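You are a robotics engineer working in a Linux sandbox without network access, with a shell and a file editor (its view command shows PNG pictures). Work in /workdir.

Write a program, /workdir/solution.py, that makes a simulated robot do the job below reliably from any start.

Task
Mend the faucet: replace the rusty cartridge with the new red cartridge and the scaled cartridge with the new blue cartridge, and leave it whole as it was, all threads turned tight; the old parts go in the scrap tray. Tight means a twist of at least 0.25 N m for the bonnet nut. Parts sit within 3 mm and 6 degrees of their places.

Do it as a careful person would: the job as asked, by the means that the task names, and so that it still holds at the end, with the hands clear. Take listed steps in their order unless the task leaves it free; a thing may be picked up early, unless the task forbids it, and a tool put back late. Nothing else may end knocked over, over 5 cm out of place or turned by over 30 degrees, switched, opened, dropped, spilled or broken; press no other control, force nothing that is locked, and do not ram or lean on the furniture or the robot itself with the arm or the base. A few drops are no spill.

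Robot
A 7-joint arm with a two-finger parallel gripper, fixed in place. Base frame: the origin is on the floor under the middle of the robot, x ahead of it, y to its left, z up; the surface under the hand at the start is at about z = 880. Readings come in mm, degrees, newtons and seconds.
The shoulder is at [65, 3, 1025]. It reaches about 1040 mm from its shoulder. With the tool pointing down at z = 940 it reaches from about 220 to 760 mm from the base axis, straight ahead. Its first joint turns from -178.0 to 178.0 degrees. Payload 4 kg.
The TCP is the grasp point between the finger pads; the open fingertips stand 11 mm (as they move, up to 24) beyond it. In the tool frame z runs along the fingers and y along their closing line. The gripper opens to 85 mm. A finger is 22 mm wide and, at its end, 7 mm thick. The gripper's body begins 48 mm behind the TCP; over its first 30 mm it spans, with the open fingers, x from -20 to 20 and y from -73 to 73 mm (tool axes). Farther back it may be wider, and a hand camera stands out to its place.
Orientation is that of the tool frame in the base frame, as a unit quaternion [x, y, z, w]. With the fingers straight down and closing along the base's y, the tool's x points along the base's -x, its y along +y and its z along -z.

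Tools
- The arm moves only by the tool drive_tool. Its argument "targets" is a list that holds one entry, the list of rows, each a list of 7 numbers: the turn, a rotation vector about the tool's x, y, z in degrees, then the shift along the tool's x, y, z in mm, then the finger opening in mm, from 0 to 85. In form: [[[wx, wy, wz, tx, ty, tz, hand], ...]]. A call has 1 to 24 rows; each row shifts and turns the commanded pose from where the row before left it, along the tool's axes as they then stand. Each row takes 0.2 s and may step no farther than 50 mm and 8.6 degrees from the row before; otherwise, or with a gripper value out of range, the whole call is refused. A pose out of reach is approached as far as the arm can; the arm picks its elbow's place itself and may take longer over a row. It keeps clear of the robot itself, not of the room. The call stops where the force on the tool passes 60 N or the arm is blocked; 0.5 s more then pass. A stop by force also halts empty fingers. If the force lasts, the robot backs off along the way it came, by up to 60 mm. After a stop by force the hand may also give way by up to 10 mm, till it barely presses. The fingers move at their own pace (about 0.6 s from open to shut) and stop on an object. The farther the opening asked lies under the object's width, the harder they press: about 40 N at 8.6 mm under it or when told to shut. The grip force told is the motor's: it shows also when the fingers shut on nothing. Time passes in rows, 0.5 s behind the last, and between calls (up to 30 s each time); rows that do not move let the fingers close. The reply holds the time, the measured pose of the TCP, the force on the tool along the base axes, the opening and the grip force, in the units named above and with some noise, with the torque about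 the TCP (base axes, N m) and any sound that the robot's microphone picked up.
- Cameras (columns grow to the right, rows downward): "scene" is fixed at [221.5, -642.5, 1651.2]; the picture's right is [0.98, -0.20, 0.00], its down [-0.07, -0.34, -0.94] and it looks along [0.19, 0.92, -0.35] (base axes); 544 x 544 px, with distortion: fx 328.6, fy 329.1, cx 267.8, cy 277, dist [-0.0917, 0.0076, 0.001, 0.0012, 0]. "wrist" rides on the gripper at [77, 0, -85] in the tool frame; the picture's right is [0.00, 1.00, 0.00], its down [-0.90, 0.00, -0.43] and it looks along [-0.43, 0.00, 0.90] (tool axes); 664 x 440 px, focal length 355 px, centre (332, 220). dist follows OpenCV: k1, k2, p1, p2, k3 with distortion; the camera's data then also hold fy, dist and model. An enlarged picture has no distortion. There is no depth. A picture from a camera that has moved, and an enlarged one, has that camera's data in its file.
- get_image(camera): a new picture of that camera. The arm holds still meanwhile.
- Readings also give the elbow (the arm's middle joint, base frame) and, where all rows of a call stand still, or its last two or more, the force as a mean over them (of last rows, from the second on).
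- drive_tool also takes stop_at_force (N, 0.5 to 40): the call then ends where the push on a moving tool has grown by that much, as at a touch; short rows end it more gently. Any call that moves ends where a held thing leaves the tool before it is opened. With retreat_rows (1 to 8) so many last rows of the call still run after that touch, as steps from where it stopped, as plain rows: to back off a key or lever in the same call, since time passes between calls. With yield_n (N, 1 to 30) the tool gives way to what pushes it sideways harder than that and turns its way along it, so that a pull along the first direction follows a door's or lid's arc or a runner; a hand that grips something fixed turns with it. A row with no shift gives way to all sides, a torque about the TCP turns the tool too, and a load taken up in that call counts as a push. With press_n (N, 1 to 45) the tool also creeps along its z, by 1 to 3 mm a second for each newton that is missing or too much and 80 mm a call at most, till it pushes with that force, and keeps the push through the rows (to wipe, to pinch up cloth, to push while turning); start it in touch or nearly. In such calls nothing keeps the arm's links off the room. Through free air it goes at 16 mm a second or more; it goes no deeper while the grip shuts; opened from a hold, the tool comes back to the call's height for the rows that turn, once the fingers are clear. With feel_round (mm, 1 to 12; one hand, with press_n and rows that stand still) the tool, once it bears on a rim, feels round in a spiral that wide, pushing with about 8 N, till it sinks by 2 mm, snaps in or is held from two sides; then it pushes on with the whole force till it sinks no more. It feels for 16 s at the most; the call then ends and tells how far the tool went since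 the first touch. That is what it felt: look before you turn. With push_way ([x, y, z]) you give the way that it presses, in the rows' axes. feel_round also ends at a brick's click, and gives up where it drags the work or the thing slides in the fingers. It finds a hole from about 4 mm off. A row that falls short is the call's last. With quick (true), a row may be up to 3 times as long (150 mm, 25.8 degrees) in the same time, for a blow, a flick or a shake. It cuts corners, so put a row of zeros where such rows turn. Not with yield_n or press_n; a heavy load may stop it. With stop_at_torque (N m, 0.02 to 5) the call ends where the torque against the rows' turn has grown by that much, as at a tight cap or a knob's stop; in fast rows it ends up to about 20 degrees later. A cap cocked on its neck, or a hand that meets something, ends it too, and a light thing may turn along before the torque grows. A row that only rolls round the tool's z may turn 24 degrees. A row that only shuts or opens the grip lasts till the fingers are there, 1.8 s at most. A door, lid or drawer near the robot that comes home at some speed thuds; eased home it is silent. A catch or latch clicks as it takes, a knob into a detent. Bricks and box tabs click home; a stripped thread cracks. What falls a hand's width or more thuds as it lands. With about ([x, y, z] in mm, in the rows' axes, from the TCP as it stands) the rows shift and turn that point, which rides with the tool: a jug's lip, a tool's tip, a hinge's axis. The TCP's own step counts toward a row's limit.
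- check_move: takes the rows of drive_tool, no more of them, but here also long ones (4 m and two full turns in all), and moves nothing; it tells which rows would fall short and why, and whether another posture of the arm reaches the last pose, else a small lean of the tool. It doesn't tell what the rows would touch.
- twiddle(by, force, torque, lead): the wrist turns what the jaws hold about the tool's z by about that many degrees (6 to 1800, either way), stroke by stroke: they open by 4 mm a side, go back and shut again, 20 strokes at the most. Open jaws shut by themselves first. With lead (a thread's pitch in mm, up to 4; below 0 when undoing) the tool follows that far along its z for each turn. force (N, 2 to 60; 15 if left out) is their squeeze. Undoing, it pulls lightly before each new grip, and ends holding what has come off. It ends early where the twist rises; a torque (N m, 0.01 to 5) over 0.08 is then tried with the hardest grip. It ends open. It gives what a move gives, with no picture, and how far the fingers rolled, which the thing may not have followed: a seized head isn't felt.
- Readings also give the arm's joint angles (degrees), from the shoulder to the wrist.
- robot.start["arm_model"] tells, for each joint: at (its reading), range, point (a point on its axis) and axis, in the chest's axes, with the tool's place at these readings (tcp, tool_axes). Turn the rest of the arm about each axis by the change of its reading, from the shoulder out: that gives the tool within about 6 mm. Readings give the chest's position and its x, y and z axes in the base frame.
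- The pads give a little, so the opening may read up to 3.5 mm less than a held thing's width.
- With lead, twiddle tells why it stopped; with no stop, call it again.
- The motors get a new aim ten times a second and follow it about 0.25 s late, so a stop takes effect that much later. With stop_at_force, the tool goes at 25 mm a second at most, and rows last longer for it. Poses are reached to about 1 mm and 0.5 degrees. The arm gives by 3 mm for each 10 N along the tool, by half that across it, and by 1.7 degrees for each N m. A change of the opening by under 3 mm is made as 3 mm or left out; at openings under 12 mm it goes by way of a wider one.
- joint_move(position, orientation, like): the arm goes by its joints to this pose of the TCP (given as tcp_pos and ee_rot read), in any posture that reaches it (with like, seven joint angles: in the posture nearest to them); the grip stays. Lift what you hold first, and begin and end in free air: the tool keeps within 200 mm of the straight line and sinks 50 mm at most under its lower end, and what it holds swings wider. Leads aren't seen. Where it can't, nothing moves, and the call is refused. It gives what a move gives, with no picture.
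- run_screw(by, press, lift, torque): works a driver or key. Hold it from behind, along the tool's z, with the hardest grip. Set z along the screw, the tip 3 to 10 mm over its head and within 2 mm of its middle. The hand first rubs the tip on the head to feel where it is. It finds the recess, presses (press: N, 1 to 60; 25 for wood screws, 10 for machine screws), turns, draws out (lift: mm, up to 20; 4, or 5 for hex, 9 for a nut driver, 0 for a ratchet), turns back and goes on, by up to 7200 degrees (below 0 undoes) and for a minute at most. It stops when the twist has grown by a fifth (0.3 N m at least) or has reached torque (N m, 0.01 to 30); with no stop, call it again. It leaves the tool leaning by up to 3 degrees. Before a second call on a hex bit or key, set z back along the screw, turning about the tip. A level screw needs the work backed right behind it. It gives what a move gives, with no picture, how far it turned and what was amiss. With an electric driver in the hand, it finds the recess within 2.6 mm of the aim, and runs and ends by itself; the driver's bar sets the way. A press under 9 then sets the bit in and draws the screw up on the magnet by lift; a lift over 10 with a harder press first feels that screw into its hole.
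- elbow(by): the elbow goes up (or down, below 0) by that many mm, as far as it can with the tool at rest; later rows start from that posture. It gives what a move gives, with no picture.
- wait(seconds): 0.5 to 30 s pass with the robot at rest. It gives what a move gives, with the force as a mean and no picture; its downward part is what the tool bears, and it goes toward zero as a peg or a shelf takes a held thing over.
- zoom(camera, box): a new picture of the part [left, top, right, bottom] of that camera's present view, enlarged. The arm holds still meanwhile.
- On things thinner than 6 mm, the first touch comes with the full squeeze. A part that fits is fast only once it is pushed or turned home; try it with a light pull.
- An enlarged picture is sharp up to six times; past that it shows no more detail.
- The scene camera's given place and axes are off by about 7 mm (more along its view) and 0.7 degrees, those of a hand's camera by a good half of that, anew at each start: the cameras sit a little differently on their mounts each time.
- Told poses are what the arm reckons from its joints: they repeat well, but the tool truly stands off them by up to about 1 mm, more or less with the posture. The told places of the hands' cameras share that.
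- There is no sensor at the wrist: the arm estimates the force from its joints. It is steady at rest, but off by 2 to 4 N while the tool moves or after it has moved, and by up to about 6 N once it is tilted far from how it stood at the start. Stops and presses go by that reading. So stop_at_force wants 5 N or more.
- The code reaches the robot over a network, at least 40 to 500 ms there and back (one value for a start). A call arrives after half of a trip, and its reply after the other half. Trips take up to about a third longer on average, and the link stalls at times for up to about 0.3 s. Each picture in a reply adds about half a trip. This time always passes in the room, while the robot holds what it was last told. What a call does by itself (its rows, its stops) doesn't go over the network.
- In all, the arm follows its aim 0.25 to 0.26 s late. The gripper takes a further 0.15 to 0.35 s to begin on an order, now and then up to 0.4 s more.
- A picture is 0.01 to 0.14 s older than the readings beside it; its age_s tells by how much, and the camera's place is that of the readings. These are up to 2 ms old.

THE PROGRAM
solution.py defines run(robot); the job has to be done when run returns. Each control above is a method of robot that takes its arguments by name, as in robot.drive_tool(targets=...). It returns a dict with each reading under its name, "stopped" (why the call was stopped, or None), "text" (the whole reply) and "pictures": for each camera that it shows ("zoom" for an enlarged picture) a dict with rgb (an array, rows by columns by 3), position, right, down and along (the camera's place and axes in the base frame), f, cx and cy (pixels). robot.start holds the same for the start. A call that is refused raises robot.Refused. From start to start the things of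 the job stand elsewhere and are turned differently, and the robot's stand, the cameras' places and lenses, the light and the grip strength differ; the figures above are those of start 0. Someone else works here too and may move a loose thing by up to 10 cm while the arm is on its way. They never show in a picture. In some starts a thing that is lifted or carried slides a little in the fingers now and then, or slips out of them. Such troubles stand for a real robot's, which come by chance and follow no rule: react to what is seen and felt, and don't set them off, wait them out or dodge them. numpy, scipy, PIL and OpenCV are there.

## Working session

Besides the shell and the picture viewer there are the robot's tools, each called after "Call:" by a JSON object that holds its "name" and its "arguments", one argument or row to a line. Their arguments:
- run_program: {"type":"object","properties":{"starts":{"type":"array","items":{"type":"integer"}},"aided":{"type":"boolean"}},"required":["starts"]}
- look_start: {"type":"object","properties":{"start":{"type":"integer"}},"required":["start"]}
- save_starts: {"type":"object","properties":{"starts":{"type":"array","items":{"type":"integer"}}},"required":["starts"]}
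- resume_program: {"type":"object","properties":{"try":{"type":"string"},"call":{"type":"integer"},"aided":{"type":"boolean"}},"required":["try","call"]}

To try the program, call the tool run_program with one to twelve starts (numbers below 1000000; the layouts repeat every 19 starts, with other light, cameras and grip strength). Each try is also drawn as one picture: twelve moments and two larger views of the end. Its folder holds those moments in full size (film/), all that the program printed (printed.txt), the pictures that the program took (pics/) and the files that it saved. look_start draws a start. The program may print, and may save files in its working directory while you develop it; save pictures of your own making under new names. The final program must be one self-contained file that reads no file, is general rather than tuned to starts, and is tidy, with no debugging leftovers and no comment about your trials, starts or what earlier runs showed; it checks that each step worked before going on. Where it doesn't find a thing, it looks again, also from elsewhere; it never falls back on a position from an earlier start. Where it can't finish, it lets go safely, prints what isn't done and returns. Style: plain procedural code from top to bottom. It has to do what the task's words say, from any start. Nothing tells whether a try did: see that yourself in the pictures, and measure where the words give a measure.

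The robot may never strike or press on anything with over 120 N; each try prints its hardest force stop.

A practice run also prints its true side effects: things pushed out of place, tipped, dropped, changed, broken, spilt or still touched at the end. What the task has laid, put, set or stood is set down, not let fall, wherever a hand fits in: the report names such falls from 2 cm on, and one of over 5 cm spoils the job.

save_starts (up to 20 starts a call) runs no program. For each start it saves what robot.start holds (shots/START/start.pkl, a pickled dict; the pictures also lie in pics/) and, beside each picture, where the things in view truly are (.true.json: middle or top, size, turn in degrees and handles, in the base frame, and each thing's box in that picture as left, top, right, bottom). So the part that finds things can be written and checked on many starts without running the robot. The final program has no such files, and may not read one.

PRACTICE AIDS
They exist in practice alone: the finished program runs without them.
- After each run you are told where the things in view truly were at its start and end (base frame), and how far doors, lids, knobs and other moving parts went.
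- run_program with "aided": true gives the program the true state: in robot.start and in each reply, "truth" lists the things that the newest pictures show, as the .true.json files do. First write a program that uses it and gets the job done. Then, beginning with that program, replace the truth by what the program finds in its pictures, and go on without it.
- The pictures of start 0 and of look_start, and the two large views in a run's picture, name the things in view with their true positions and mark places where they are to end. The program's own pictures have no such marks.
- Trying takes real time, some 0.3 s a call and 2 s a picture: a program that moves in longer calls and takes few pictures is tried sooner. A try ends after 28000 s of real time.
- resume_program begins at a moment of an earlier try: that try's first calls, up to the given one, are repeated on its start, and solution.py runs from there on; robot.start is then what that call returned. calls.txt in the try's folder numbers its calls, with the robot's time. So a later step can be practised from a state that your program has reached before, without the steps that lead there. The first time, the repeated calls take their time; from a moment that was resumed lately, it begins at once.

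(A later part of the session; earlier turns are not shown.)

Call:
{"name": "run_program", "arguments": {
  "starts": [1400,1401,1402,1403,1404,1405,1406,1407,1408,1409,1410,1411]
}}

```text
start 1400: the program ran to its end; ended at 1296 s after 854 calls; force stops 0; side effects: none; picture: runs/058_start1400/film.png
truly, at the start (base frame, mm): red cartridge middle [409.0, 41.0, 915.0], turned -32.0 degrees; blue cartridge middle [254.0, -111.0, 915.0], turned 128.0 degrees; bonnet nut middle [570.0, -252.0, 970.0], turned 135.0 degrees; hot lever handle middle [586.0, -267.0, 1009.0], turned 135.0 degrees; bonnet nut middle [427.0, -108.0, 970.0], turned 135.0 degrees; cold lever handle middle [411.0, -93.0, 1009.0], turned 135.0 degrees; faucet scrap top [685.0, -375.0, 884.0], turned 154.0 degrees
truly, at the end (base frame, mm): red cartridge middle [570.0, -252.0, 979.0], turned -44.0 degrees; bonnet nut middle [571.0, -252.0, 970.0], turned 145.0 degrees; hot lever handle middle [586.0, -268.0, 1009.0], turned 134.0 degrees; bonnet nut middle [427.0, -108.0, 970.0], turned 136.0 degrees; cold lever handle middle [411.0, -93.0, 1009.0], turned 135.0 degrees; rusty cartridge middle [682.0, -336.0, 919.0], turned 120.0 degrees; scaled cartridge middle [654.0, -399.0, 919.0], turned 120.0 degrees; faucet scrap top [685.0, -375.0, 884.0], turned 154.0 degrees; scrap tray middle [685.0, -375.0, 895.0], turned 154.0 degrees; copper coupling middle [581.0, -545.0, 896.0], turned -20.0 degrees; faucet stand middle [510.0, -169.0, 985.0], turned 135.0 degrees; thread tape spool middle [643.0, -627.0, 888.0], turned 18.0 degrees; tool battery middle [439.0, -580.0, 910.0], turned -36.0 degrees; tool battery middle [368.0, -474.0, 910.0], turned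 -62.0 degrees; thirty amp fuse middle [530.0, -660.0, 887.0], turned -13.0 degrees; trap washer middle [723.0, -681.0, 882.0], turned -105.0 degrees
truly, parts that move: drain drawer slides from 0 (shut) to 344 (open) mm: 0 at the start, 0 to 0 on the way, 0 at the end; tape drawer slides from 0 (shut) to 344 (open) mm: 0 at the start, 0 to 0 on the way, 0 at the end
Both cartridges are replaced, the faucet is whole again and the old parts are in the scrap tray.

start 1401: the program ran to its end; ended at 1881 s after 1152 calls; force stops 0; side effects: none; picture: runs/058_start1401/film.png
truly, at the start (base frame, mm): red cartridge middle [263.0, 40.0, 915.0], turned -134.0 degrees; blue cartridge middle [184.0, 298.0, 915.0], turned -22.0 degrees; bonnet nut middle [532.0, 175.0, 970.0], turned -180.0 degrees; hot lever handle middle [553.0, 175.0, 1009.0], turned -180.0 degrees; bonnet nut middle [328.0, 175.0, 970.0], turned -180.0 degrees; cold lever handle middle [307.0, 175.0, 1009.0], turned -180.0 degrees; faucet scrap top [654.0, 165.0, 884.0], turned 177.0 degrees; faucet stand middle [430.0, 190.0, 985.0], turned -180.0 degrees
truly, at the end (base frame, mm): bonnet nut middle [531.0, 175.0, 970.0], turned -13.0 degrees; hot lever handle middle [553.0, 175.0, 1009.0], turned 179.0 degrees; bonnet nut middle [328.0, 177.0, 970.0], turned -169.0 degrees; cold lever handle middle [306.0, 177.0, 1009.0], turned -180.0 degrees; rusty cartridge middle [636.0, 127.0, 919.0], turned 180.0 degrees; scaled cartridge middle [638.0, 200.0, 919.0], turned 140.0 degrees; faucet scrap top [654.0, 165.0, 884.0], turned 177.0 degrees; scrap tray middle [654.0, 165.0, 895.0], turned 177.0 degrees; faucet stand middle [430.0, 192.0, 985.0], turned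 179.0 degrees; copper coupling middle [746.0, -25.0, 896.0], turned 25.0 degrees; faucet leaflet middle [962.0, 186.0, 1013.0], turned 178.0 degrees; thread tape spool middle [847.0, -39.0, 888.0], turned 63.0 degrees; tool battery middle [545.0, -125.0, 910.0], turned -17.0 degrees; tool battery middle [670.0, -150.0, 910.0], turned 9.0 degrees; trap washer middle [943.0, -21.0, 882.0], turned -60.0 degrees; thirty amp fuse middle [791.0, -142.0, 887.0], turned 32.0 degrees
truly, parts that move: drain drawer slides from 0 (shut) to 344 (open) mm: 0 at the start, 0 to 0 on the way, 0 at the end; tape drawer slides from 0 (shut) to 344 (open) mm: 0 at the start, 0 to 0 on the way, 0 at the end
Trying again: the hot bonnet nut has slid in the fingers.
Trying again: the cold handle slipped out of the fingers.
Trying again: the hand has no room to take the cold handle.
Trying again: the hand has no room to take the cold handle.
Trying again: the hand has no room to take the cold handle.
Trying again: the hand has no room to take the cold handle.
Trying again: the hand has no room to take the cold handle.
Trying again: the hand has no room to take the cold handle.
Trying again: the hand has no room to take the cold handle.
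Trying again: the hand has no room to take the cold handle.
Trying again: the hand has no room to take the cold handle.
Trying again: the hand has no room to take the cold handle.
Trying again: the hand has no room to take the cold handle.
Trying again: the hand has no room to take the cold handle.
Trying again: the cold handle slipped out of the fingers.
Both cartridges are replaced, the faucet is whole again and the old parts are in the scrap tray.

start 1402: the program ran to its end; ended at 1375 s after 834 calls; force stops 0; side effects: none; picture: runs/058_start1402/film.png
truly, at the start (base frame, mm): red cartridge middle [299.0, 259.0, 915.0], turned -52.0 degrees; blue cartridge middle [234.0, 266.0, 915.0], turned 85.0 degrees; bonnet nut middle [582.0, 175.0, 970.0], turned -180.0 degrees; hot lever handle middle [603.0, 175.0, 1009.0], turned 180.0 degrees; bonnet nut middle [378.0, 175.0, 970.0], turned -180.0 degrees; cold lever handle middle [357.0, 175.0, 1009.0], turned 180.0 degrees; faucet scrap top [701.0, 166.0, 884.0], turned 173.0 degrees; faucet stand middle [480.0, 190.0, 985.0], turned 180.0 degrees; scrap tray middle [701.0, 166.0, 895.0], turned 173.0 degrees; copper pipe piece middle [427.0, -100.0, 887.0], turned 94.0 degrees; drain drawer middle [604.0, 176.0, 761.0], slid to 0.0 (shut 0.0, open 344.0); copper pipe piece middle [358.0, -120.0, 887.0], turned 83.0 degrees
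truly, at the end (base frame, mm): red cartridge middle [581.0, 175.0, 979.0], turned 180.0 degrees; bonnet nut middle [582.0, 175.0, 970.0], turned -166.0 degrees; hot lever handle middle [603.0, 175.0, 1009.0], turned 180.0 degrees; bonnet nut middle [379.0, 175.0, 970.0], turned -172.0 degrees; cold lever handle middle [357.0, 175.0, 1009.0], turned -179.0 degrees; rusty cartridge middle [679.0, 133.0, 919.0], turned -180.0 degrees; scaled cartridge middle [685.0, 204.0, 919.0], turned 160.0 degrees; faucet scrap top [701.0, 166.0, 884.0], turned 173.0 degrees; scrap tray middle [701.0, 166.0, 895.0], turned 173.0 degrees; faucet stand middle [480.0, 190.0, 985.0], turned 180.0 degrees; copper coupling middle [796.0, -25.0, 896.0], turned 25.0 degrees; faucet leaflet middle [1026.0, 196.0, 1013.0], turned -180.0 degrees; tool battery middle [595.0, -125.0, 910.0], turned -17.0 degrees; thread tape spool middle [897.0, -39.0, 888.0], turned 63.0 degrees; tool battery middle [720.0, -150.0, 910.0], turned 9.0 degrees; thirty amp fuse middle [841.0, -142.0, 887.0], turned 32.0 degrees
truly, parts that move: drain drawer slides from 0 (shut) to 344 (open) mm: 0 at the start, 0 to 0 on the way, 0 at the end; tape drawer slides from 0 (shut) to 344 (open) mm: 0 at the start, 0 to 0 on the way, 0 at the end
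Both cartridges are replaced, the faucet is whole again and the old parts are in the scrap tray.

start 1403: the program ran to its end; ended at 1237 s after 802 calls; force stops 0; side effects: none; picture: runs/058_start1403/film.png
truly, at the start (base frame, mm): red cartridge middle [198.0, 361.0, 915.0], turned -57.0 degrees; blue cartridge middle [245.0, 144.0, 915.0], turned 136.0 degrees; bonnet nut middle [532.0, 275.0, 970.0], turned -180.0 degrees; hot lever handle middle [553.0, 275.0, 1009.0], turned -180.0 degrees; bonnet nut middle [328.0, 275.0, 970.0], turned -180.0 degrees; cold lever handle middle [307.0, 275.0, 1009.0], turned -180.0 degrees; scaled cartridge middle [328.0, 275.0, 979.0], turned -180.0 degrees; faucet scrap top [657.0, 271.0, 884.0], turned -176.0 degrees; faucet stand middle [430.0, 290.0, 985.0], turned -180.0 degrees
truly, at the end (base frame, mm): red cartridge middle [532.0, 275.0, 979.0], turned 178.0 degrees; bonnet nut middle [532.0, 275.0, 970.0], turned -173.0 degrees; hot lever handle middle [554.0, 275.0, 1009.0], turned 180.0 degrees; bonnet nut middle [329.0, 275.0, 970.0], turned -161.0 degrees; cold lever handle middle [307.0, 275.0, 1009.0], turned 179.0 degrees; rusty cartridge middle [644.0, 234.0, 919.0], turned 180.0 degrees; scaled cartridge middle [636.0, 306.0, 919.0], turned 166.0 degrees; faucet scrap top [657.0, 271.0, 884.0], turned -176.0 degrees; scrap tray middle [657.0, 271.0, 895.0], turned -176.0 degrees; faucet stand middle [430.0, 290.0, 985.0], turned 180.0 degrees; copper coupling middle [746.0, 75.0, 896.0], turned 25.0 degrees; tool battery middle [545.0, -25.0, 910.0], turned -17.0 degrees; thread tape spool middle [847.0, 61.0, 888.0], turned 63.0 degrees; tool battery middle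 [670.0, -50.0, 910.0], turned 9.0 degrees; faucet leaflet middle [1021.0, 254.0, 1013.0], turned -180.0 degrees; thirty amp fuse middle [791.0, -42.0, 887.0], turned 32.0 degrees
truly, parts that move: drain drawer slides from 0 (shut) to 344 (open) mm: 0 at the start, 0 to 0 on the way, 0 at the end
Both cartridges are replaced, the faucet is whole again and the old parts are in the scrap tray.

start 1404: the program ran to its end; ended at 1415 s after 851 calls; force stops 0; side effects: none; picture: runs/058_start1404/film.png
truly, at the start (base frame, mm): red cartridge middle [313.0, 189.0, 915.0], turned 13.0 degrees; blue cartridge middle [200.0, 207.0, 915.0], turned 178.0 degrees; bonnet nut middle [394.0, 429.0, 970.0], turned -135.0 degrees; hot lever handle middle [409.0, 444.0, 1009.0], turned -135.0 degrees; bonnet nut middle [250.0, 285.0, 970.0], turned -135.0 degrees; cold lever handle middle [235.0, 270.0, 1009.0], turned -135.0 degrees; faucet scrap top [526.0, 502.0, 884.0], turned -160.0 degrees; faucet stand middle [311.0, 368.0, 985.0], turned -135.0 degrees
truly, at the end (base frame, mm): bonnet nut middle [394.0, 429.0, 970.0], turned -133.0 degrees; hot lever handle middle [409.0, 444.0, 1009.0], turned -134.0 degrees; bonnet nut middle [250.0, 285.0, 970.0], turned -131.0 degrees; cold lever handle middle [234.0, 270.0, 1009.0], turned -136.0 degrees; rusty cartridge middle [520.0, 462.0, 919.0], turned -140.0 degrees; scaled cartridge middle [497.0, 530.0, 919.0], turned -120.0 degrees; faucet scrap top [526.0, 502.0, 884.0], turned -160.0 degrees; scrap tray middle [526.0, 502.0, 895.0], turned -160.0 degrees; faucet stand middle [311.0, 368.0, 985.0], turned -135.0 degrees; copper coupling middle [687.0, 439.0, 896.0],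 turned 70.0 degrees; drain drawer middle [409.0, 445.0, 761.0], slid to 0.0 (shut 0.0, open 344.0); thread tape spool middle [768.0, 501.0, 888.0], turned 108.0 degrees; tool battery middle [615.0, 226.0, 910.0], turned 28.0 degrees; tool battery middle [721.0, 297.0, 910.0], turned 54.0 degrees; faucet leaflet middle [732.0, 743.0, 1013.0], turned -131.0 degrees; thirty amp fuse middle [802.0, 388.0, 887.0], turned 77.0 degrees
truly, parts that move: drain drawer slides from 0 (shut) to 344 (open) mm: 0 at the start, 0 to 0 on the way, 0 at the end
Both cartridges are replaced, the faucet is whole again and the old parts are in the scrap tray.

start 1405: the program ran to its end; ended at 1512 s after 809 calls; force stops 0; side effects: none; picture: runs/058_start1405/film.png
truly, at the start (base frame, mm): red cartridge middle [497.0, 446.0, 915.0], turned -26.0 degrees; blue cartridge middle [506.0, 204.0, 915.0], turned -36.0 degrees; bonnet nut middle [582.0, 325.0, 970.0], turned -180.0 degrees; hot lever handle middle [603.0, 325.0, 1009.0], turned 180.0 degrees; bonnet nut middle [378.0, 325.0, 970.0], turned -180.0 degrees; cold lever handle middle [357.0, 325.0, 1009.0], turned 180.0 degrees; faucet scrap top [733.0, 319.0, 884.0], turned 153.0 degrees; faucet stand middle [480.0, 340.0, 985.0], turned 180.0 degrees; copper pipe piece middle [358.0, 30.0, 887.0], turned 83.0 degrees; copper pipe piece middle [427.0, 50.0, 887.0], turned 94.0 degrees
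truly, at the end (base frame, mm): bonnet nut middle [582.0, 325.0, 970.0], turned -166.0 degrees; hot lever handle middle [603.0, 325.0, 1009.0], turned 180.0 degrees; bonnet nut middle [378.0, 325.0, 970.0], turned 174.0 degrees; cold lever handle middle [357.0, 325.0, 1009.0], turned -180.0 degrees; rusty cartridge middle [699.0, 293.0, 919.0], turned 160.0 degrees; scaled cartridge middle [749.0, 308.0, 919.0], turned 140.0 degrees; faucet scrap top [733.0, 319.0, 884.0], turned 153.0 degrees; scrap tray middle [733.0, 319.0, 895.0], turned 153.0 degrees; copper coupling middle [796.0, 125.0, 896.0], turned 25.0 degrees; faucet stand middle [480.0, 340.0, 985.0], turned -180.0 degrees; thread tape spool middle [897.0, 111.0, 888.0], turned 63.0 degrees; drain drawer middle [604.0, 326.0, 761.0], slid to 0.0 (shut 0.0, open 344.0); tool battery middle [720.0, 0.0, 910.0], turned 9.0 degrees; tool battery middle [595.0, 25.0, 910.0], turned -17.0 degrees; thirty amp fuse middle [841.0, 8.0, 887.0], turned 32.0 degrees; trap washer middle [993.0, 129.0, 882.0], turned -60.0 degrees
truly, parts that move: drain drawer slides from 0 (shut) to 344 (open) mm: 0 at the start, 0 to 0 on the way, 0 at the end; tape drawer slides from 0 (shut) to 344 (open) mm: 0 at the start, 0 to 0 on the way, 0 at the end
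Both cartridges are replaced, the faucet is whole again and the old parts are in the scrap tray.

start 1406: the program ran to its end; ended at 1179 s after 815 calls; force stops 0; side effects: none; picture: runs/058_start1406/film.png
truly, at the start (base frame, mm): red cartridge middle [368.0, 52.0, 915.0], turned 35.0 degrees; blue cartridge middle [291.0, 80.0, 915.0], turned 96.0 degrees; bonnet nut middle [532.0, 175.0, 970.0], turned -180.0 degrees; hot lever handle middle [553.0, 175.0, 1009.0], turned -180.0 degrees; bonnet nut middle [328.0, 175.0, 970.0], turned -180.0 degrees; cold lever handle middle [307.0, 175.0, 1009.0], turned -180.0 degrees; faucet scrap top [717.0, 168.0, 884.0], turned -172.0 degrees; faucet stand middle [430.0, 190.0, 985.0], turned -180.0 degrees; copper pipe piece middle [377.0, -100.0, 887.0], turned 94.0 degrees; copper pipe piece middle [308.0, -120.0, 887.0], turned 83.0 degrees; scrap tray middle [717.0, 168.0, 895.0], turned -172.0 degrees; tool battery middle [545.0, -125.0, 910.0], turned -17.0 degrees
truly, at the end (base frame, mm): red cartridge middle [531.0, 175.0, 979.0], turned -1.0 degrees; bonnet nut middle [532.0, 175.0, 970.0], turned 176.0 degrees; hot lever handle middle [553.0, 175.0, 1009.0], turned 179.0 degrees; bonnet nut middle [328.0, 175.0, 970.0], turned -173.0 degrees; cold lever handle middle [307.0, 175.0, 1009.0], turned 180.0 degrees; rusty cartridge middle [706.0, 129.0, 919.0], turned -180.0 degrees; scaled cartridge middle [697.0, 201.0, 919.0], turned 140.0 degrees; faucet scrap top [717.0, 168.0, 884.0], turned -172.0 degrees; scrap tray middle [717.0, 168.0, 895.0], turned -172.0 degrees; faucet stand middle [430.0, 191.0, 985.0], turned 180.0 degrees; copper coupling middle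 [746.0, -25.0, 896.0], turned 25.0 degrees; thread tape spool middle [847.0, -39.0, 888.0], turned 63.0 degrees; faucet leaflet middle [1021.0, 206.0, 1013.0], turned -179.0 degrees; tool battery middle [545.0, -125.0, 910.0], turned -17.0 degrees; tool battery middle [670.0, -150.0, 910.0], turned 9.0 degrees; trap washer middle [943.0, -21.0, 882.0], turned -60.0 degrees
truly, parts that move: drain drawer slides from 0 (shut) to 344 (open) mm: 0 at the start, 0 to 0 on the way, 0 at the end; tape drawer slides from 0 (shut) to 344 (open) mm: 0 at the start, 0 to 0 on the way, 0 at the end
Both cartridges are replaced, the faucet is whole again and the old parts are in the scrap tray.

start 1407: the program ran to its end; ended at 1310 s after 876 calls; force stops 0; side effects: none; picture: runs/058_start1407/film.png
truly, at the start (base frame, mm): red cartridge middle [114.0, -248.0, 915.0], turned 133.0 degrees; blue cartridge middle [177.0, -234.0, 915.0], turned -42.0 degrees; bonnet nut middle [175.0, -532.0, 970.0], turned 90.0 degrees; hot lever handle middle [175.0, -553.0, 1009.0], turned 90.0 degrees; bonnet nut middle [175.0, -328.0, 970.0], turned 90.0 degrees; cold lever handle middle [175.0, -307.0, 1009.0], turned 90.0 degrees; rusty cartridge middle [175.0, -532.0, 979.0], turned 90.0 degrees; faucet scrap top [101.0, -642.0, 884.0], turned 89.0 degrees; faucet stand middle [190.0, -430.0, 985.0], turned 90.0 degrees; copper pipe piece middle [-100.0, -377.0, 887.0], turned 4.0 degrees; copper pipe piece middle [-120.0, -308.0, 887.0], turned -7.0 degrees; scrap tray middle [101.0, -642.0, 895.0], turned 89.0 degrees; tool battery middle [-125.0, -545.0, 910.0], turned -107.0 degrees; drain drawer middle [176.0, -554.0, 761.0], slid to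 0.0 (shut 0.0, open 344.0)
truly, at the end (base frame, mm): red cartridge middle [175.0, -531.0, 979.0], turned 89.0 degrees; bonnet nut middle [175.0, -532.0, 970.0], turned 87.0 degrees; hot lever handle middle [175.0, -553.0, 1009.0], turned 90.0 degrees; bonnet nut middle [176.0, -328.0, 970.0], turned 97.0 degrees; cold lever handle middle [176.0, -307.0, 1009.0], turned 89.0 degrees; rusty cartridge middle [68.0, -624.0, 919.0], turned 80.0 degrees; scaled cartridge middle [139.0, -624.0, 919.0], turned 20.0 degrees; faucet scrap top [101.0, -642.0, 884.0], turned 89.0 degrees; scrap tray middle [101.0, -642.0, 895.0], turned 89.0 degrees; faucet stand middle [191.0, -430.0, 985.0], turned 90.0 degrees; copper coupling middle [-25.0, -746.0, 896.0], turned -65.0 degrees; tool battery middle [-125.0, -545.0, 910.0], turned -107.0 degrees; drain drawer middle [176.0, -554.0, 761.0], slid to 0.0 (shut 0.0, open 344.0); tool battery middle [-150.0, -670.0, 910.0], turned -81.0 degrees; thread tape spool middle [-39.0, -847.0, 888.0], turned -27.0 degrees; thirty amp fuse middle [-142.0, -791.0, 887.0], turned -58.0 degrees
truly, parts that move: drain drawer slides from 0 (shut) to 344 (open) mm: 0 at the start, 0 to 0 on the way, 0 at the end
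Trying again: the hot handle has slid in the fingers.
Both cartridges are replaced, the faucet is whole again and the old parts are in the scrap tray.

start 1408: the program ran to its end; ended at 1660 s after 927 calls; force stops 0; side effects: none; picture: runs/058_start1408/film.png
truly, at the start (base frame, mm): red cartridge middle [385.0, 50.0, 915.0], turned -107.0 degrees; blue cartridge middle [270.0, -52.0, 915.0], turned -120.0 degrees; bonnet nut middle [570.0, -181.0, 970.0], turned 135.0 degrees; hot lever handle middle [586.0, -197.0, 1009.0], turned 135.0 degrees; bonnet nut middle [427.0, -38.0, 970.0], turned 135.0 degrees; cold lever handle middle [411.0, -22.0, 1009.0], turned 135.0 degrees; faucet scrap top [665.0, -317.0, 884.0], turned 149.0 degrees; faucet stand middle [509.0, -98.0, 985.0], turned 135.0 degrees; copper pipe piece middle [203.0, -232.0, 887.0], turned 38.0 degrees; copper pipe piece middle [267.0, -267.0, 887.0], turned 49.0 degrees
truly, at the end (base frame, mm): bonnet nut middle [570.0, -181.0, 970.0], turned 127.0 degrees; hot lever handle middle [585.0, -197.0, 1009.0], turned 134.0 degrees; bonnet nut middle [427.0, -38.0, 970.0], turned 146.0 degrees; cold lever handle middle [411.0, -22.0, 1009.0], turned 135.0 degrees; rusty cartridge middle [634.0, -339.0, 919.0], turned 120.0 degrees; scaled cartridge middle [670.0, -277.0, 919.0], turned 135.0 degrees; faucet scrap top [665.0, -317.0, 884.0], turned 149.0 degrees; scrap tray middle [665.0, -317.0, 895.0], turned 149.0 degrees; faucet stand middle [509.0, -99.0, 985.0], turned 135.0 degrees; copper coupling middle [581.0, -474.0, 896.0], turned -20.0 degrees; thread tape spool middle [643.0, -556.0, 888.0], turned 18.0 degrees; tool battery middle [368.0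, -403.0, 910.0], turned -62.0 degrees; tool battery middle [439.0, -509.0, 910.0], turned -36.0 degrees; faucet leaflet middle [906.0, -520.0, 1013.0], turned 137.0 degrees; thirty amp fuse middle [530.0, -589.0, 887.0], turned -13.0 degrees; trap washer middle [723.0, -610.0, 882.0], turned -105.0 degrees
truly, parts that move: drain drawer slides from 0 (shut) to 344 (open) mm: 0 at the start, 0 to 0 on the way, 0 at the end; tape drawer slides from 0 (shut) to 344 (open) mm: 0 at the start, 0 to 0 on the way, 0 at the end
Trying again: the hot bonnet nut has moved.
Trying again: the hot bonnet nut has moved.
Trying again: the scaled cartridge slipped out of the fingers.
Both cartridges are replaced, the faucet is whole again and the old parts are in the scrap tray.

start 1409: the program ran to its end; ended at 4430 s after 1762 calls; force stops 0; side effects: none; picture: runs/058_start1409/film.png
truly, at the start (base frame, mm): red cartridge middle [261.0, 75.0, 915.0], turned -14.0 degrees; blue cartridge middle [241.0, 140.0, 915.0], turned -11.0 degrees; bonnet nut middle [582.0, 25.0, 970.0], turned -180.0 degrees; hot lever handle middle [603.0, 25.0, 1009.0], turned -180.0 degrees; bonnet nut middle [378.0, 25.0, 970.0], turned -180.0 degrees; cold lever handle middle [357.0, 25.0, 1009.0], turned -180.0 degrees; faucet scrap top [718.0, -30.0, 884.0], turned 155.0 degrees; copper pipe piece middle [358.0, -270.0, 887.0], turned 83.0 degrees; copper pipe piece middle [427.0, -250.0, 887.0], turned 94.0 degrees; faucet stand middle [480.0, 40.0, 985.0], turned -180.0 degrees; tool battery middle [595.0, -275.0, 910.0], turned -17.0 degrees
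truly, at the end (base frame, mm): red cartridge middle [581.0, 25.0, 979.0], turned 0.0 degrees; blue cartridge middle [241.0, 140.0, 915.0], turned -11.0 degrees; bonnet nut middle [582.0, 25.0, 970.0], turned -172.0 degrees; hot lever handle middle [507.0, -32.0, 912.0], turned -89.0 degrees; bonnet nut middle [378.0, 25.0, 970.0], turned -180.0 degrees; cold lever handle middle [357.0, 25.0, 1009.0], turned -180.0 degrees; rusty cartridge middle [689.0, -56.0, 919.0], turned 180.0 degrees; faucet scrap top [718.0, -30.0, 884.0], turned 155.0 degrees; faucet stand middle [480.0, 40.0, 985.0], turned -180.0 degrees; copper pipe piece middle [358.0, -270.0, 887.0], turned 83.0 degrees; copper pipe piece middle [427.0, -250.0, 887.0], turned 94.0 degrees
truly, parts that move: drain drawer slides from 0 (shut) to 344 (open) mm: 0 at the start, 0 to 0 on the way, 0 at the end; tape drawer slides from 0 (shut) to 344 (open) mm: 0 at the start, 0 to 0 on the way, 0 at the end
Trying again: the hot handle slipped out of the fingers.
Trying again: the hot handle is not to be seen.
Trying again: the hot handle is not to be seen.
Trying again: the hot handle is not to be seen.
Trying again: the hot handle is not to be seen.
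Trying again: the hot handle is not to be seen.
Trying again: the hot handle is not to be seen.
Trying again: the hot handle is not to be seen.
Trying again: the hot handle is not to be seen.
Trying again: the hot handle is not to be seen.
Trying again: the hot handle is not to be seen.
Trying again: the hot handle is not to be seen.
Trying again: the hot handle is not to be seen.
Trying again: the hand has no room to take the hot handle.
Trying again: the hot handle is not to be seen.
Trying again: the hot handle is not to be seen.
Trying again: the hot handle did not come along.
Trying again: the hand has no room to take the hot handle.
Trying again: the hot handle is not to be seen.
Trying again: the hot handle is not to be seen.
Trying again: the hot handle is not to be seen.
Trying again: the hot handle is not to be seen.
Trying again: the hand has no room to take the hot handle.
Trying again: the hot handle is not to be seen.
Not finished: the hot handle could not be brought to its place.
The hot handle is not in its place.
The scaled cartridge is not in its place.
The blue cartridge is not in its place.

start 1410: the program ran to its end; ended at 3234 s after 1491 calls; force stops 0; side effects: none; picture: runs/058_start1410/film.png
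truly, at the start (base frame, mm): red cartridge middle [334.0, -57.0, 915.0], turned -166.0 degrees; blue cartridge middle [256.0, -167.0, 915.0], turned -114.0 degrees; bonnet nut middle [535.0, -287.0, 970.0], turned 135.0 degrees; hot lever handle middle [550.0, -303.0, 1009.0], turned 135.0 degrees; bonnet nut middle [391.0, -144.0, 970.0], turned 135.0 degrees; cold lever handle middle [376.0, -128.0, 1009.0], turned 135.0 degrees; faucet scrap top [662.0, -354.0, 884.0], turned 117.0 degrees; faucet stand middle [474.0, -205.0, 985.0], turned 135.0 degrees; copper pipe piece middle [231.0, -373.0, 887.0], turned 49.0 degrees; copper pipe piece middle [168.0, -338.0, 887.0], turned 38.0 degrees; scrap tray middle [662.0, -354.0, 895.0], turned 117.0 degrees; tool battery middle [333.0, -509.0, 910.0], turned -62.0 degrees
truly, at the end (base frame, mm): blue cartridge middle [392.0, -143.0, 979.0], turned -45.0 degrees; bonnet nut middle [535.0, -287.0, 970.0], turned 133.0 degrees; hot lever handle middle [550.0, -303.0, 1009.0], turned 134.0 degrees; cold lever handle middle [302.0, -208.0, 894.0], turned 104.0 degrees; rusty cartridge middle [623.0, -355.0, 919.0], turned 140.0 degrees; scaled cartridge middle [687.0, -323.0, 919.0], turned 120.0 degrees; faucet scrap top [662.0, -354.0, 884.0], turned 117.0 degrees; faucet stand middle [474.0, -205.0, 985.0], turned 135.0 degrees; scrap tray middle [662.0, -354.0, 895.0], turned 117.0 degrees; tool battery middle [333.0, -509.0, 910.0], turned -62.0 degrees; copper pipe piece middle [231.0, -373.0, 887.0], turned 49.0 degrees; copper coupling middle [546.0, -580.0, 896.0], turned -20.0 degrees; tool battery middle [403.0, -615.0, 910.0], turned -36.0 degrees; copper pipe piece middle [168.0, -338.0, 887.0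], turned 38.0 degrees
truly, parts that move: drain drawer slides from 0 (shut) to 344 (open) mm: 0 at the start, 0 to 0 on the way, 0 at the end; tape drawer slides from 0 (shut) to 344 (open) mm: 0 at the start, 0 to 0 on the way, 0 at the end
Trying again: the cold bonnet nut slipped out of the fingers.
Trying again: the hand has no room to take the cold bonnet nut.
Trying again: the hand has no room to take the cold bonnet nut.
Trying again: the hand has no room to take the cold bonnet nut.
Trying again: the hand has no room to take the cold bonnet nut.
Trying again: the hand has no room to take the cold bonnet nut.
Trying again: the cold bonnet nut did not come along.
Trying again: the hand has no room to take the cold bonnet nut.
Trying again: the hand has no room to take the cold bonnet nut.
Trying again: the hand has no room to take the cold bonnet nut.
Trying again: the hand has no room to take the cold bonnet nut.
Trying again: the hand has no room to take the cold bonnet nut.
Trying again: the hand has no room to take the cold bonnet nut.
Trying again: the hand has no room to take the cold bonnet nut.
Trying again: the hand has no room to take the cold bonnet nut.
Trying again: the hand has no room to take the cold bonnet nut.
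Trying again: the hand has no room to take the cold bonnet nut.
Trying again: the hand has no room to take the cold bonnet nut.
Trying again: the hand has no room to take the cold bonnet nut.
Trying again: the hand has no room to take the cold bonnet nut.
Trying again: the hand has no room to take the cold bonnet nut.
Trying again: the hand has no room to take the cold bonnet nut.
Trying again: the hand has no room to take the cold bonnet nut.
Trying again: the hand has no room to take the cold bonnet nut.
Not finished: the cold bonnet nut could not be brought to its place.
The cold bonnet nut is not in its place.
The cold handle is not in its place.

start 1411: the program ran to its end; ended at 1212 s after 833 calls; force stops 0; side effects: none; picture: runs/058_start1411/film.png
truly, at the start (base frame, mm): red cartridge middle [657.0, 308.0, 915.0], turned -166.0 degrees; blue cartridge middle [263.0, 155.0, 915.0], turned 108.0 degrees; bonnet nut middle [582.0, 225.0, 970.0], turned -180.0 degrees; hot lever handle middle [603.0, 225.0, 1009.0], turned -180.0 degrees; bonnet nut middle [378.0, 225.0, 970.0], turned -180.0 degrees; cold lever handle middle [357.0, 225.0, 1009.0], turned -180.0 degrees; rusty cartridge middle [582.0, 225.0, 979.0], turned -180.0 degrees; faucet scrap top [725.0, 156.0, 884.0], turned -179.0 degrees; copper pipe piece middle [358.0, -70.0, 887.0], turned 83.0 degrees; copper pipe piece middle [427.0, -50.0, 887.0], turned 94.0 degrees; tool battery middle [595.0, -75.0, 910.0], turned -17.0 degrees; faucet stand middle [480.0, 240.0, 985.0], turned -180.0 degrees
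truly, at the end (base frame, mm): bonnet nut middle [582.0, 225.0, 970.0], turned -172.0 degrees; hot lever handle middle [603.0, 225.0, 1009.0], turned 179.0 degrees; bonnet nut middle [378.0, 225.0, 970.0], turned -168.0 degrees; cold lever handle middle [357.0, 225.0, 1010.0], turned -180.0 degrees; rusty cartridge middle [706.0, 122.0, 919.0], turned 160.0 degrees; scaled cartridge middle [706.0, 193.0, 919.0], turned -160.0 degrees; faucet scrap top [725.0, 156.0, 884.0], turned -179.0 degrees; scrap tray middle [725.0, 156.0, 895.0], turned -179.0 degrees; faucet stand middle [480.0, 241.0, 985.0], turned -180.0 degrees; copper coupling middle [796.0, 25.0, 896.0], turned 25.0 degrees; tool battery middle [595.0, -75.0, 910.0], turned -17.0 degrees; drain drawer middle [604.0, 226.0, 761.0], slid to 0.0 (shut 0.0, open 344.0); tool battery middle [720.0, -100.0, 910.0], turned 9.0 degrees; thread tape spool middle [897.0, 11.0, 888.0], turned 63.0 degrees; copper pipe piece middle [427.0, -50.0, 887.0], turned 94.0 degrees; trap washer middle [993.0, 29.0, 882.0], turned -60.0 degrees
truly, parts that move: drain drawer slides from 0 (shut) to 344 (open) mm: 0 at the start, 0 to 0 on the way, 0 at the end; tape drawer slides from 0 (shut) to 344 (open) mm: 0 at the start, 0 to 0 on the way, 0 at the end
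Both cartridges are replaced, the faucet is whole again and the old parts are in the scrap tray.
```

View /workdir/runs/058_start1409/film.png

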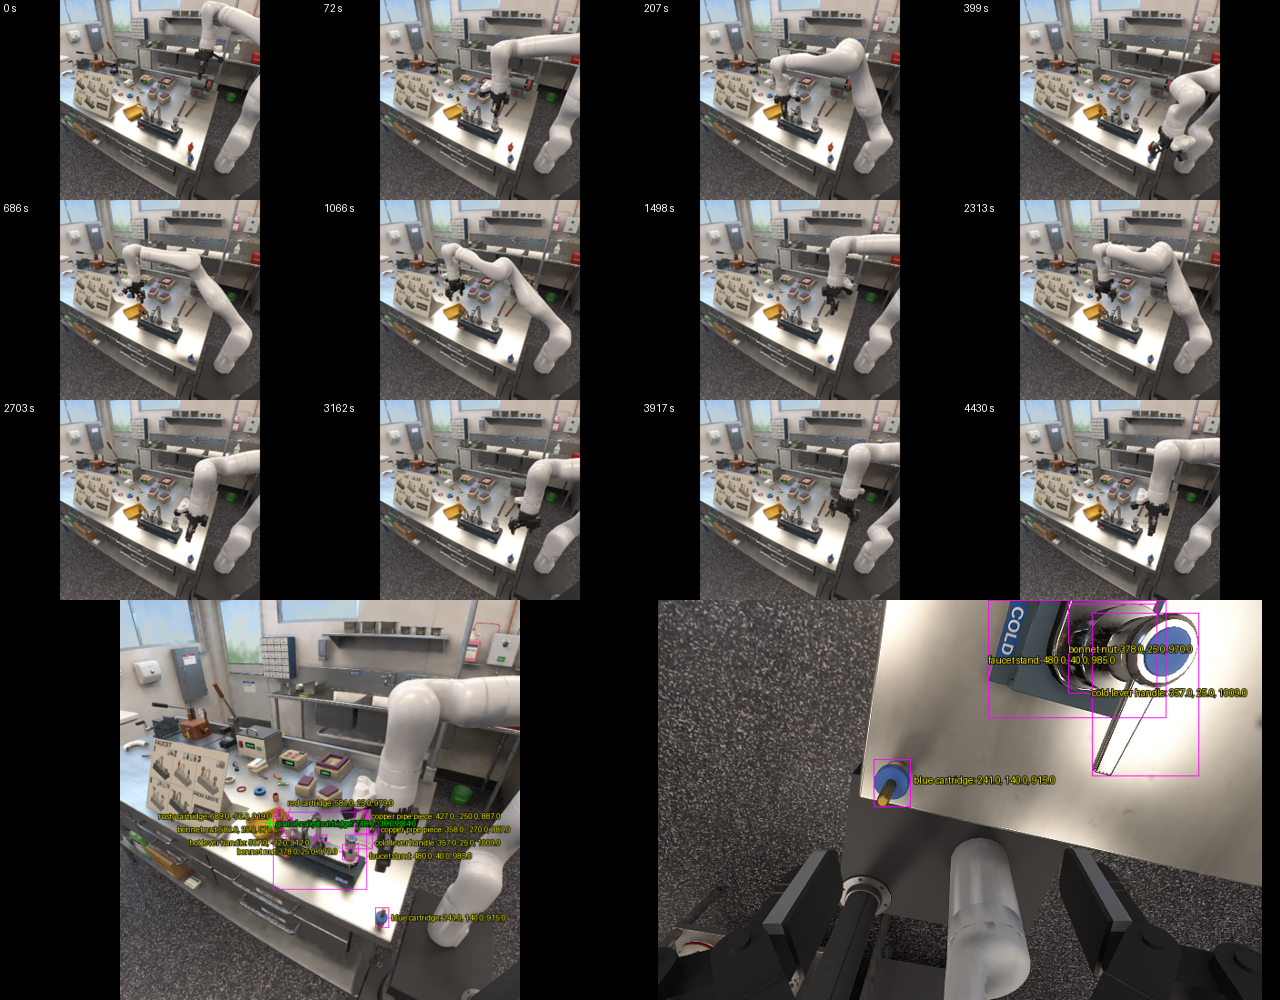

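View /workdir/runs/058_start1410/film.png

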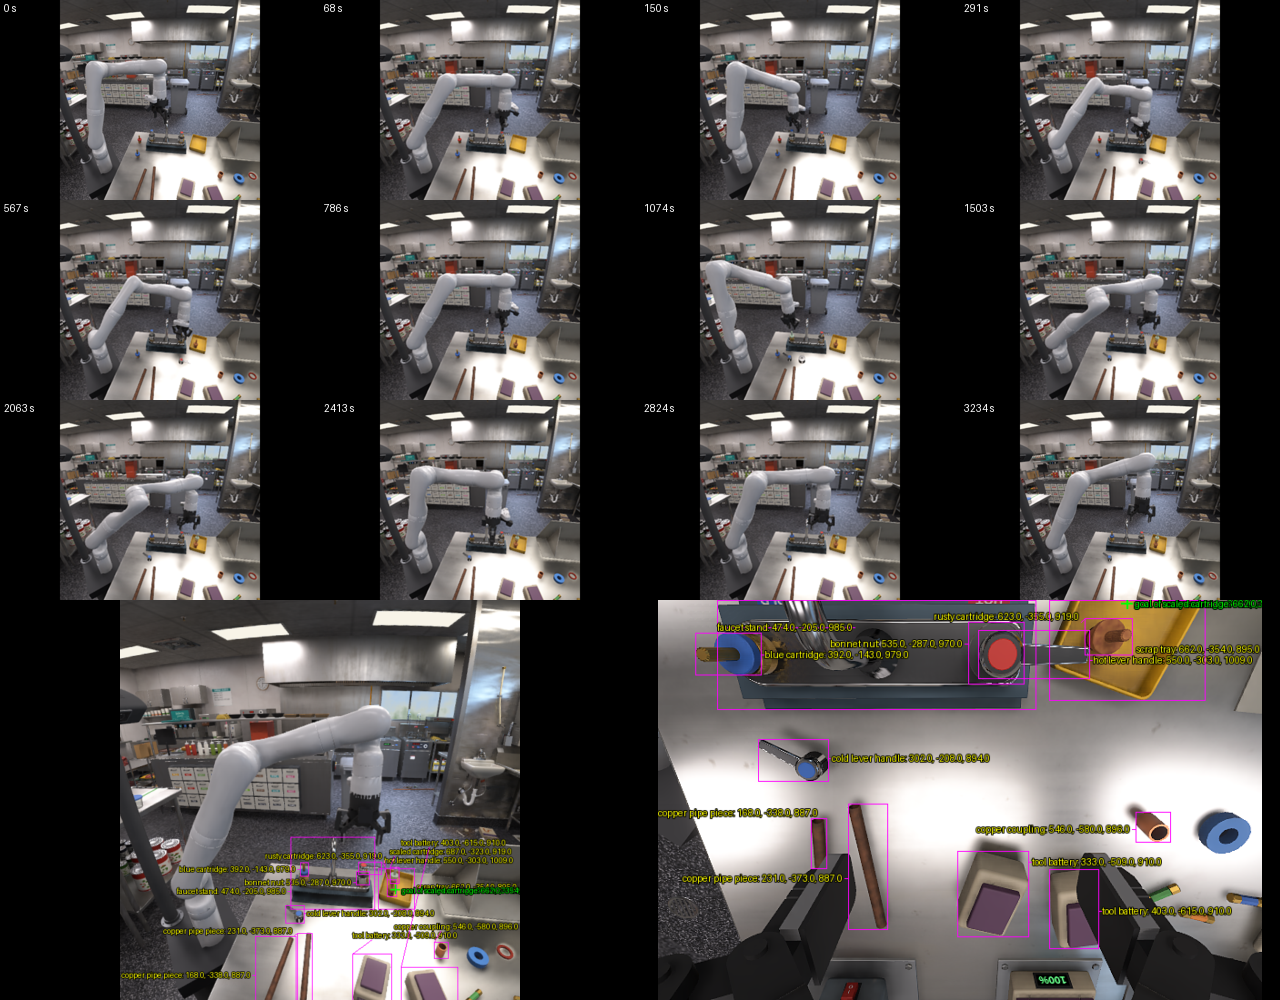

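```bash
cd /workdir && wc -l src/* && cat src/a_head.py src/b_motion.py
```

```text
  164 src/a_head.py
  104 src/b_motion.py
  182 src/c_clear.py
  137 src/d_camera.py
  163 src/e_fit.py
  170 src/f_faucet.py
  415 src/g_find.py
  306 src/h_carry.py
   54 src/i_screw.py
  124 src/z_run.py
 1819 total
"""Mend the faucet: swap both cartridges, tighten the nuts, put the handles back.

Lengths are in mm and angles in degrees, in the robot's base frame. A hand's yaw is the
direction of the tool's x axis, which is the side that carries the camera. A part has a foot
(the middle of its underside) and axes: z runs up through it, x along its lever or its ports.
"""
from itertools import product

import cv2
import numpy as np
from scipy.optimize import least_squares, minimize
from scipy.spatial.transform import Rotation

UP = np.array([0.0, 0.0, 1.0])

# The arm.
SHOULDER = np.array([60.0, 0.0, 1025.0])
UPPER_ARM, FOREARM = 421.0, 314.0
ARM_REACH = 722.0           # shoulder to wrist centre, short of the stretched arm
ARM_FOLDED = 265.0          # the same, short of the folded arm
STRONG_REACH = 460.0        # out to here from the shoulder, the wrist can pull hard upward
NEAREST = 175.0             # from the first joint's axis to the TCP
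HAND_LENGTH = 310.0         # wrist centre to TCP
WRIST_BEND = (30.0, 113.0)  # between forearm and fingers, with a reserve
ROLL_RANGE = 155.0          # of the last joint, with a reserve
TIP = 24.0                  # shut fingertips beyond the TCP

# The faucet. Heights count from the bench.
VALVE_SPACING = 203.2
CAP_HEIGHT = 143.5
CAP_RADIUS = 9.5
STAND = ((140, 57, 8), (140, 40, 46), (126, 29, 62))        # its plates: half length, half width, height
STEM_TEETH = (68.2, 4.1, 4.75)                              # sixteen: height over the foot, inner and outer radius
NUT_WIDTH = 42.8
NUT_GRIP = 24.5             # the TCP over the nut's foot
NUT_OPENING = 58.0
THREAD_PITCH = 1.5
THREAD_LENGTH = 4.5
TIGHT_TORQUE = 0.5
TRAY_HALF = (55.0, 75.0)
TRAY_FLOOR = 4.0
TRAY_HEIGHT = 30.0

# Kinds of part: a stack of drums (from, to, radius) with further circles (height, radius) on it,
# the foot's height on the valve, where it can be gripped (the TCP's height, the width there), and
# the ways it may come to rest (a turn about its own z, then a tilt).
SEAT = {'drums': [(0, 25.3, 16.5)], 'circles': [(26, 12.65), (24.3, 11.4)], 'top': 26, 'seated': 64}
CARTRIDGE = {'drums': [(1, 25.6, 11), (25.6, 34.2, 15), (35, 68, 4.75)], 'circles': [(69.2, 3.5), (7.5, 11.25)],
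             'top': 69, 'seated': 64, 'grips': [(61.5, 9.6), (30, 30)],
             'rests': [(0, tilt) for tilt in (0, 20, 40, 60, 81, 100, 120, 140)]}
NUT = {'drums': [(0.8, 25.3, 21.35)], 'circles': [(25.5, 5.5), (0.5, 18)],
       'top': 26, 'seated': 77, 'grips': [(NUT_GRIP, NUT_WIDTH)],
       'rests': [(0, tilt) for tilt in (0, 20, 40, 70, 90, 110, 140, 160, 180)]}
HANDLE = {'drums': [(0.6, 24, 14.45)], 'circles': [(27.4, 12), (28.1, CAP_RADIUS), (0.1, 5)],
          'lever': np.array([(15, 6.2, 23), (58.5, 4.6, 23), (58.5, -4.6, 23), (15, -6.2, 23)]),
          'top': 28.5, 'seated': 115, 'grips': [(26, 28.3)],
          'rests': [(0, 0), (0, 20), (90, 20), (180, 20), (-90, 20), (80, 90), (-80, 90), (105, 90), (-105, 90),
                    (0, 155), (0, 178)]}

S = {}                      # latest readings and all that has been found so far


class Trouble(Exception):
    """A step that went wrong."""


# ---------------------------------------------------------------- geometry

def by_first(entry):
    return entry[0]


def wrap(angle, period=360.0):
    return (angle + period / 2) % period - period / 2


def heading(angle):
    angle = np.radians(angle)
    return np.stack([np.cos(angle), np.sin(angle), 0 * angle], -1)


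def bearing(vector):
    return np.degrees(np.arctan2(vector[1], vector[0]))


def azimuth(point):
    return bearing(point - SHOULDER)


def at_height(point, z):
    return np.array([point[0], point[1], z], float)


def apart(a, b):
    """Distance as seen from above."""
    return float(np.hypot(a[0] - b[0], a[1] - b[1]))


def unit(vector):
    return vector / max(np.linalg.norm(vector), 1e-9)


def turn(rotvec):
    return Rotation.from_rotvec(rotvec, degrees=True).as_matrix()


def angle_between(axes, other):
    return np.degrees(Rotation.from_matrix(axes.T @ other).magnitude())


def swing(a, b):
    """Rotation vector of the shortest turn from direction a to direction b."""
    axis = np.cross(a, b)
    return unit(axis) * np.degrees(np.arctan2(np.linalg.norm(axis), a @ b))


def hand_axes(yaw, lean=(0.0, 0.0, 0.0)):
    """Tool axes for fingers down at this yaw, then leant by a rotation vector."""
    return turn(lean) @ np.column_stack([heading(yaw), heading(yaw - 90), -UP])


def yaw_and_lean(axes):
    lean = swing(-UP, axes[:, 2])
    return bearing(turn(-lean) @ axes[:, 0]), lean


def fingertip(width):
    """How far the fingertips stand beyond the TCP at this opening."""
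    return TIP - 13 * (max(width, 0) / 85) ** 2.4


def ceiling(point, axes):
    """Highest TCP over this point that the arm reaches with these tool axes."""
    wrist = point - HAND_LENGTH * axes[:, 2]
    room = ARM_REACH ** 2 - apart(wrist, SHOULDER) ** 2
    return SHOULDER[2] + np.sign(room) * np.sqrt(abs(room)) + HAND_LENGTH * axes[2, 2]


def forearm(point, axes):
    """The forearm's direction, in the tool's axes, when the elbow is on top."""
    wrist = point - HAND_LENGTH * axes[:, 2] - SHOULDER
    span = np.linalg.norm(wrist)
    bend = np.arccos(np.clip((FOREARM ** 2 + span ** 2 - UPPER_ARM ** 2) / (2 * FOREARM * span), -1, 1))
    slope = np.arcsin(wrist[2] / span) - bend
    return (np.cos(slope) * unit(at_height(wrist, 0)) + np.sin(slope) * UP) @ axes


def last_joint(point, axes):
    return bearing(forearm(point, axes))


def strain(point, axes):
    """How far a pose lies beyond the arm's easy range, in degrees or the like; below zero within it."""
    wrist, arm = point - HAND_LENGTH * axes[:, 2], forearm(point, axes)
    bend = np.degrees(np.arccos(np.clip(arm[2], -1, 1)))
    near = max(NEAREST - min(apart(point, SHOULDER), apart(wrist, SHOULDER)), ARM_FOLDED - np.linalg.norm(wrist - SHOULDER))
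    return max(point[2] - ceiling(point, axes), near / 3, abs(bearing(arm)) - ROLL_RANGE,
               WRIST_BEND[0] - bend, 1.5 * (bend - WRIST_BEND[1]))


def reachable(point, axes):
    return strain(point, axes) <= 0


# ---------------------------------------------------------------- motion

def note(reply):
    S['p'] = np.array(reply['tcp_pos'], float)
    S['R'] = Rotation.from_quat(reply['ee_rot']).as_matrix()
    S['force'] = np.array(reply['force'], float)
    S['width'] = reply['grip_width']
    S['joints'] = np.array(reply['joint angles'], float)
    S['elbow'] = np.array(reply['elbow'], float)
    return reply


def drive(rows, **options):
    """Send rows of turn and shift with the present grip, until they end or are stopped."""
    rows = [[float(x) for x in row] + [float(S['grip'])] for row in rows]
    for first in range(0, len(rows), 24):
        reply = note(S['robot'].drive_tool(targets=[rows[first:first + 24]], **options))
        if S['held'] and (S['width'] < 4 or 'left the tool' in (reply['stopped'] or '')):
            part, S['held'] = S['held'], None
            part.update(place='lost', foot=S['p'])
            raise Trouble(f"the {part['name']} slipped out of the fingers")
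        if reply['stopped']:
            break
    return reply


def rest(rows=2):
    return drive([[0] * 6] * rows)


def poses_between(p0, R0, p1, R1, step=40.0):
    """Poses along a straight line; the hand rolls the way that keeps the last joint in range."""
    (yaw0, lean0), (yaw1, lean1) = yaw_and_lean(R0), yaw_and_lean(R1)
    roll = last_joint(p1, R1) - last_joint(p0, R0) + wrap(azimuth(p1) - azimuth(p0))
    roll += wrap(yaw1 - yaw0 - roll)
    if abs(wrap(roll)) < 10:
        roll = wrap(roll)
    count = int(max(1, np.ceil(np.linalg.norm(p1 - p0) / step),
                    np.ceil((abs(roll) + np.linalg.norm(lean1 - lean0)) / 8.2)))
    return [(p0 + (p1 - p0) * k, hand_axes(yaw0 + roll * k, lean0 + (lean1 - lean0) * k))
            for k in np.arange(1, count + 1) / count]


def follow(poses, **options):
    """Drive through these poses, with further ones put in where a step is too long."""
    rows, p, R = [], S['p'], S['R']
    for goal in poses:
        for q, Q in poses_between(p, R, *goal, step=45.0):
            rows.append([*Rotation.from_matrix(R.T @ Q).as_rotvec(degrees=True), *(R.T @ (q - p))])
            p, R = q, Q
    return drive(rows, **options)


def move(p, R=None, step=30.0, **options):
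    R = S['R'] if R is None else R
    return follow(poses_between(S['p'], S['R'], np.array(p, float), R, step), **options)


def settle(p, R):
    """Take out what error is left from a pose."""
    for _ in range(3):
        if np.linalg.norm(S['p'] - p) < 0.6 and angle_between(S['R'], R) < 0.4:
            break
        move(p, R)


def feel_to(p, R=None, force=7):
    """Move slowly till something is in the way twice at the same place. Tells whether the point was reached."""
    for attempt in range(6):
        before = S['p']
        if not move(p, R, step=4, stop_at_force=force)['stopped']:
            return True
        if attempt and np.linalg.norm(S['p'] - before) < 0.8:
            break
    return False


def roll(angle, rate, lead=0.0, **options):
    """Roll the hand, anticlockwise as seen from above, rising by `lead` a turn. Tells how far, and if it stopped."""
    count = int(np.ceil(abs(angle) / rate))
    before = yaw_and_lean(S['R'])[0]
    reply = drive([[0, 0, -angle / count, 0, 0, -lead * angle / count / 360]] * count, **options)
    return abs(angle / 2 + wrap(yaw_and_lean(S['R'])[0] - before - angle / 2)), bool(reply['stopped'])


def set_grip(opening):
    """Open or shut, wait till the fingers stand, and tell their opening."""
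    S['grip'] = opening
    rest(1)
    for _ in range(5):
        before = S['width']
        rest(2)
        if abs(S['width'] - before) < 0.6:
            break
    return S['width']


def swing_to(p, R):
    """Go there by the joints, into the plain posture with the elbow on top."""
    like = [azimuth(p), 10, 0, 75, 0, 95, last_joint(p, R)]
    note(S['robot'].joint_move(position=[float(x) for x in p], like=[float(x) for x in like],
                               orientation=[float(x) for x in Rotation.from_matrix(R).as_quat()]))
```

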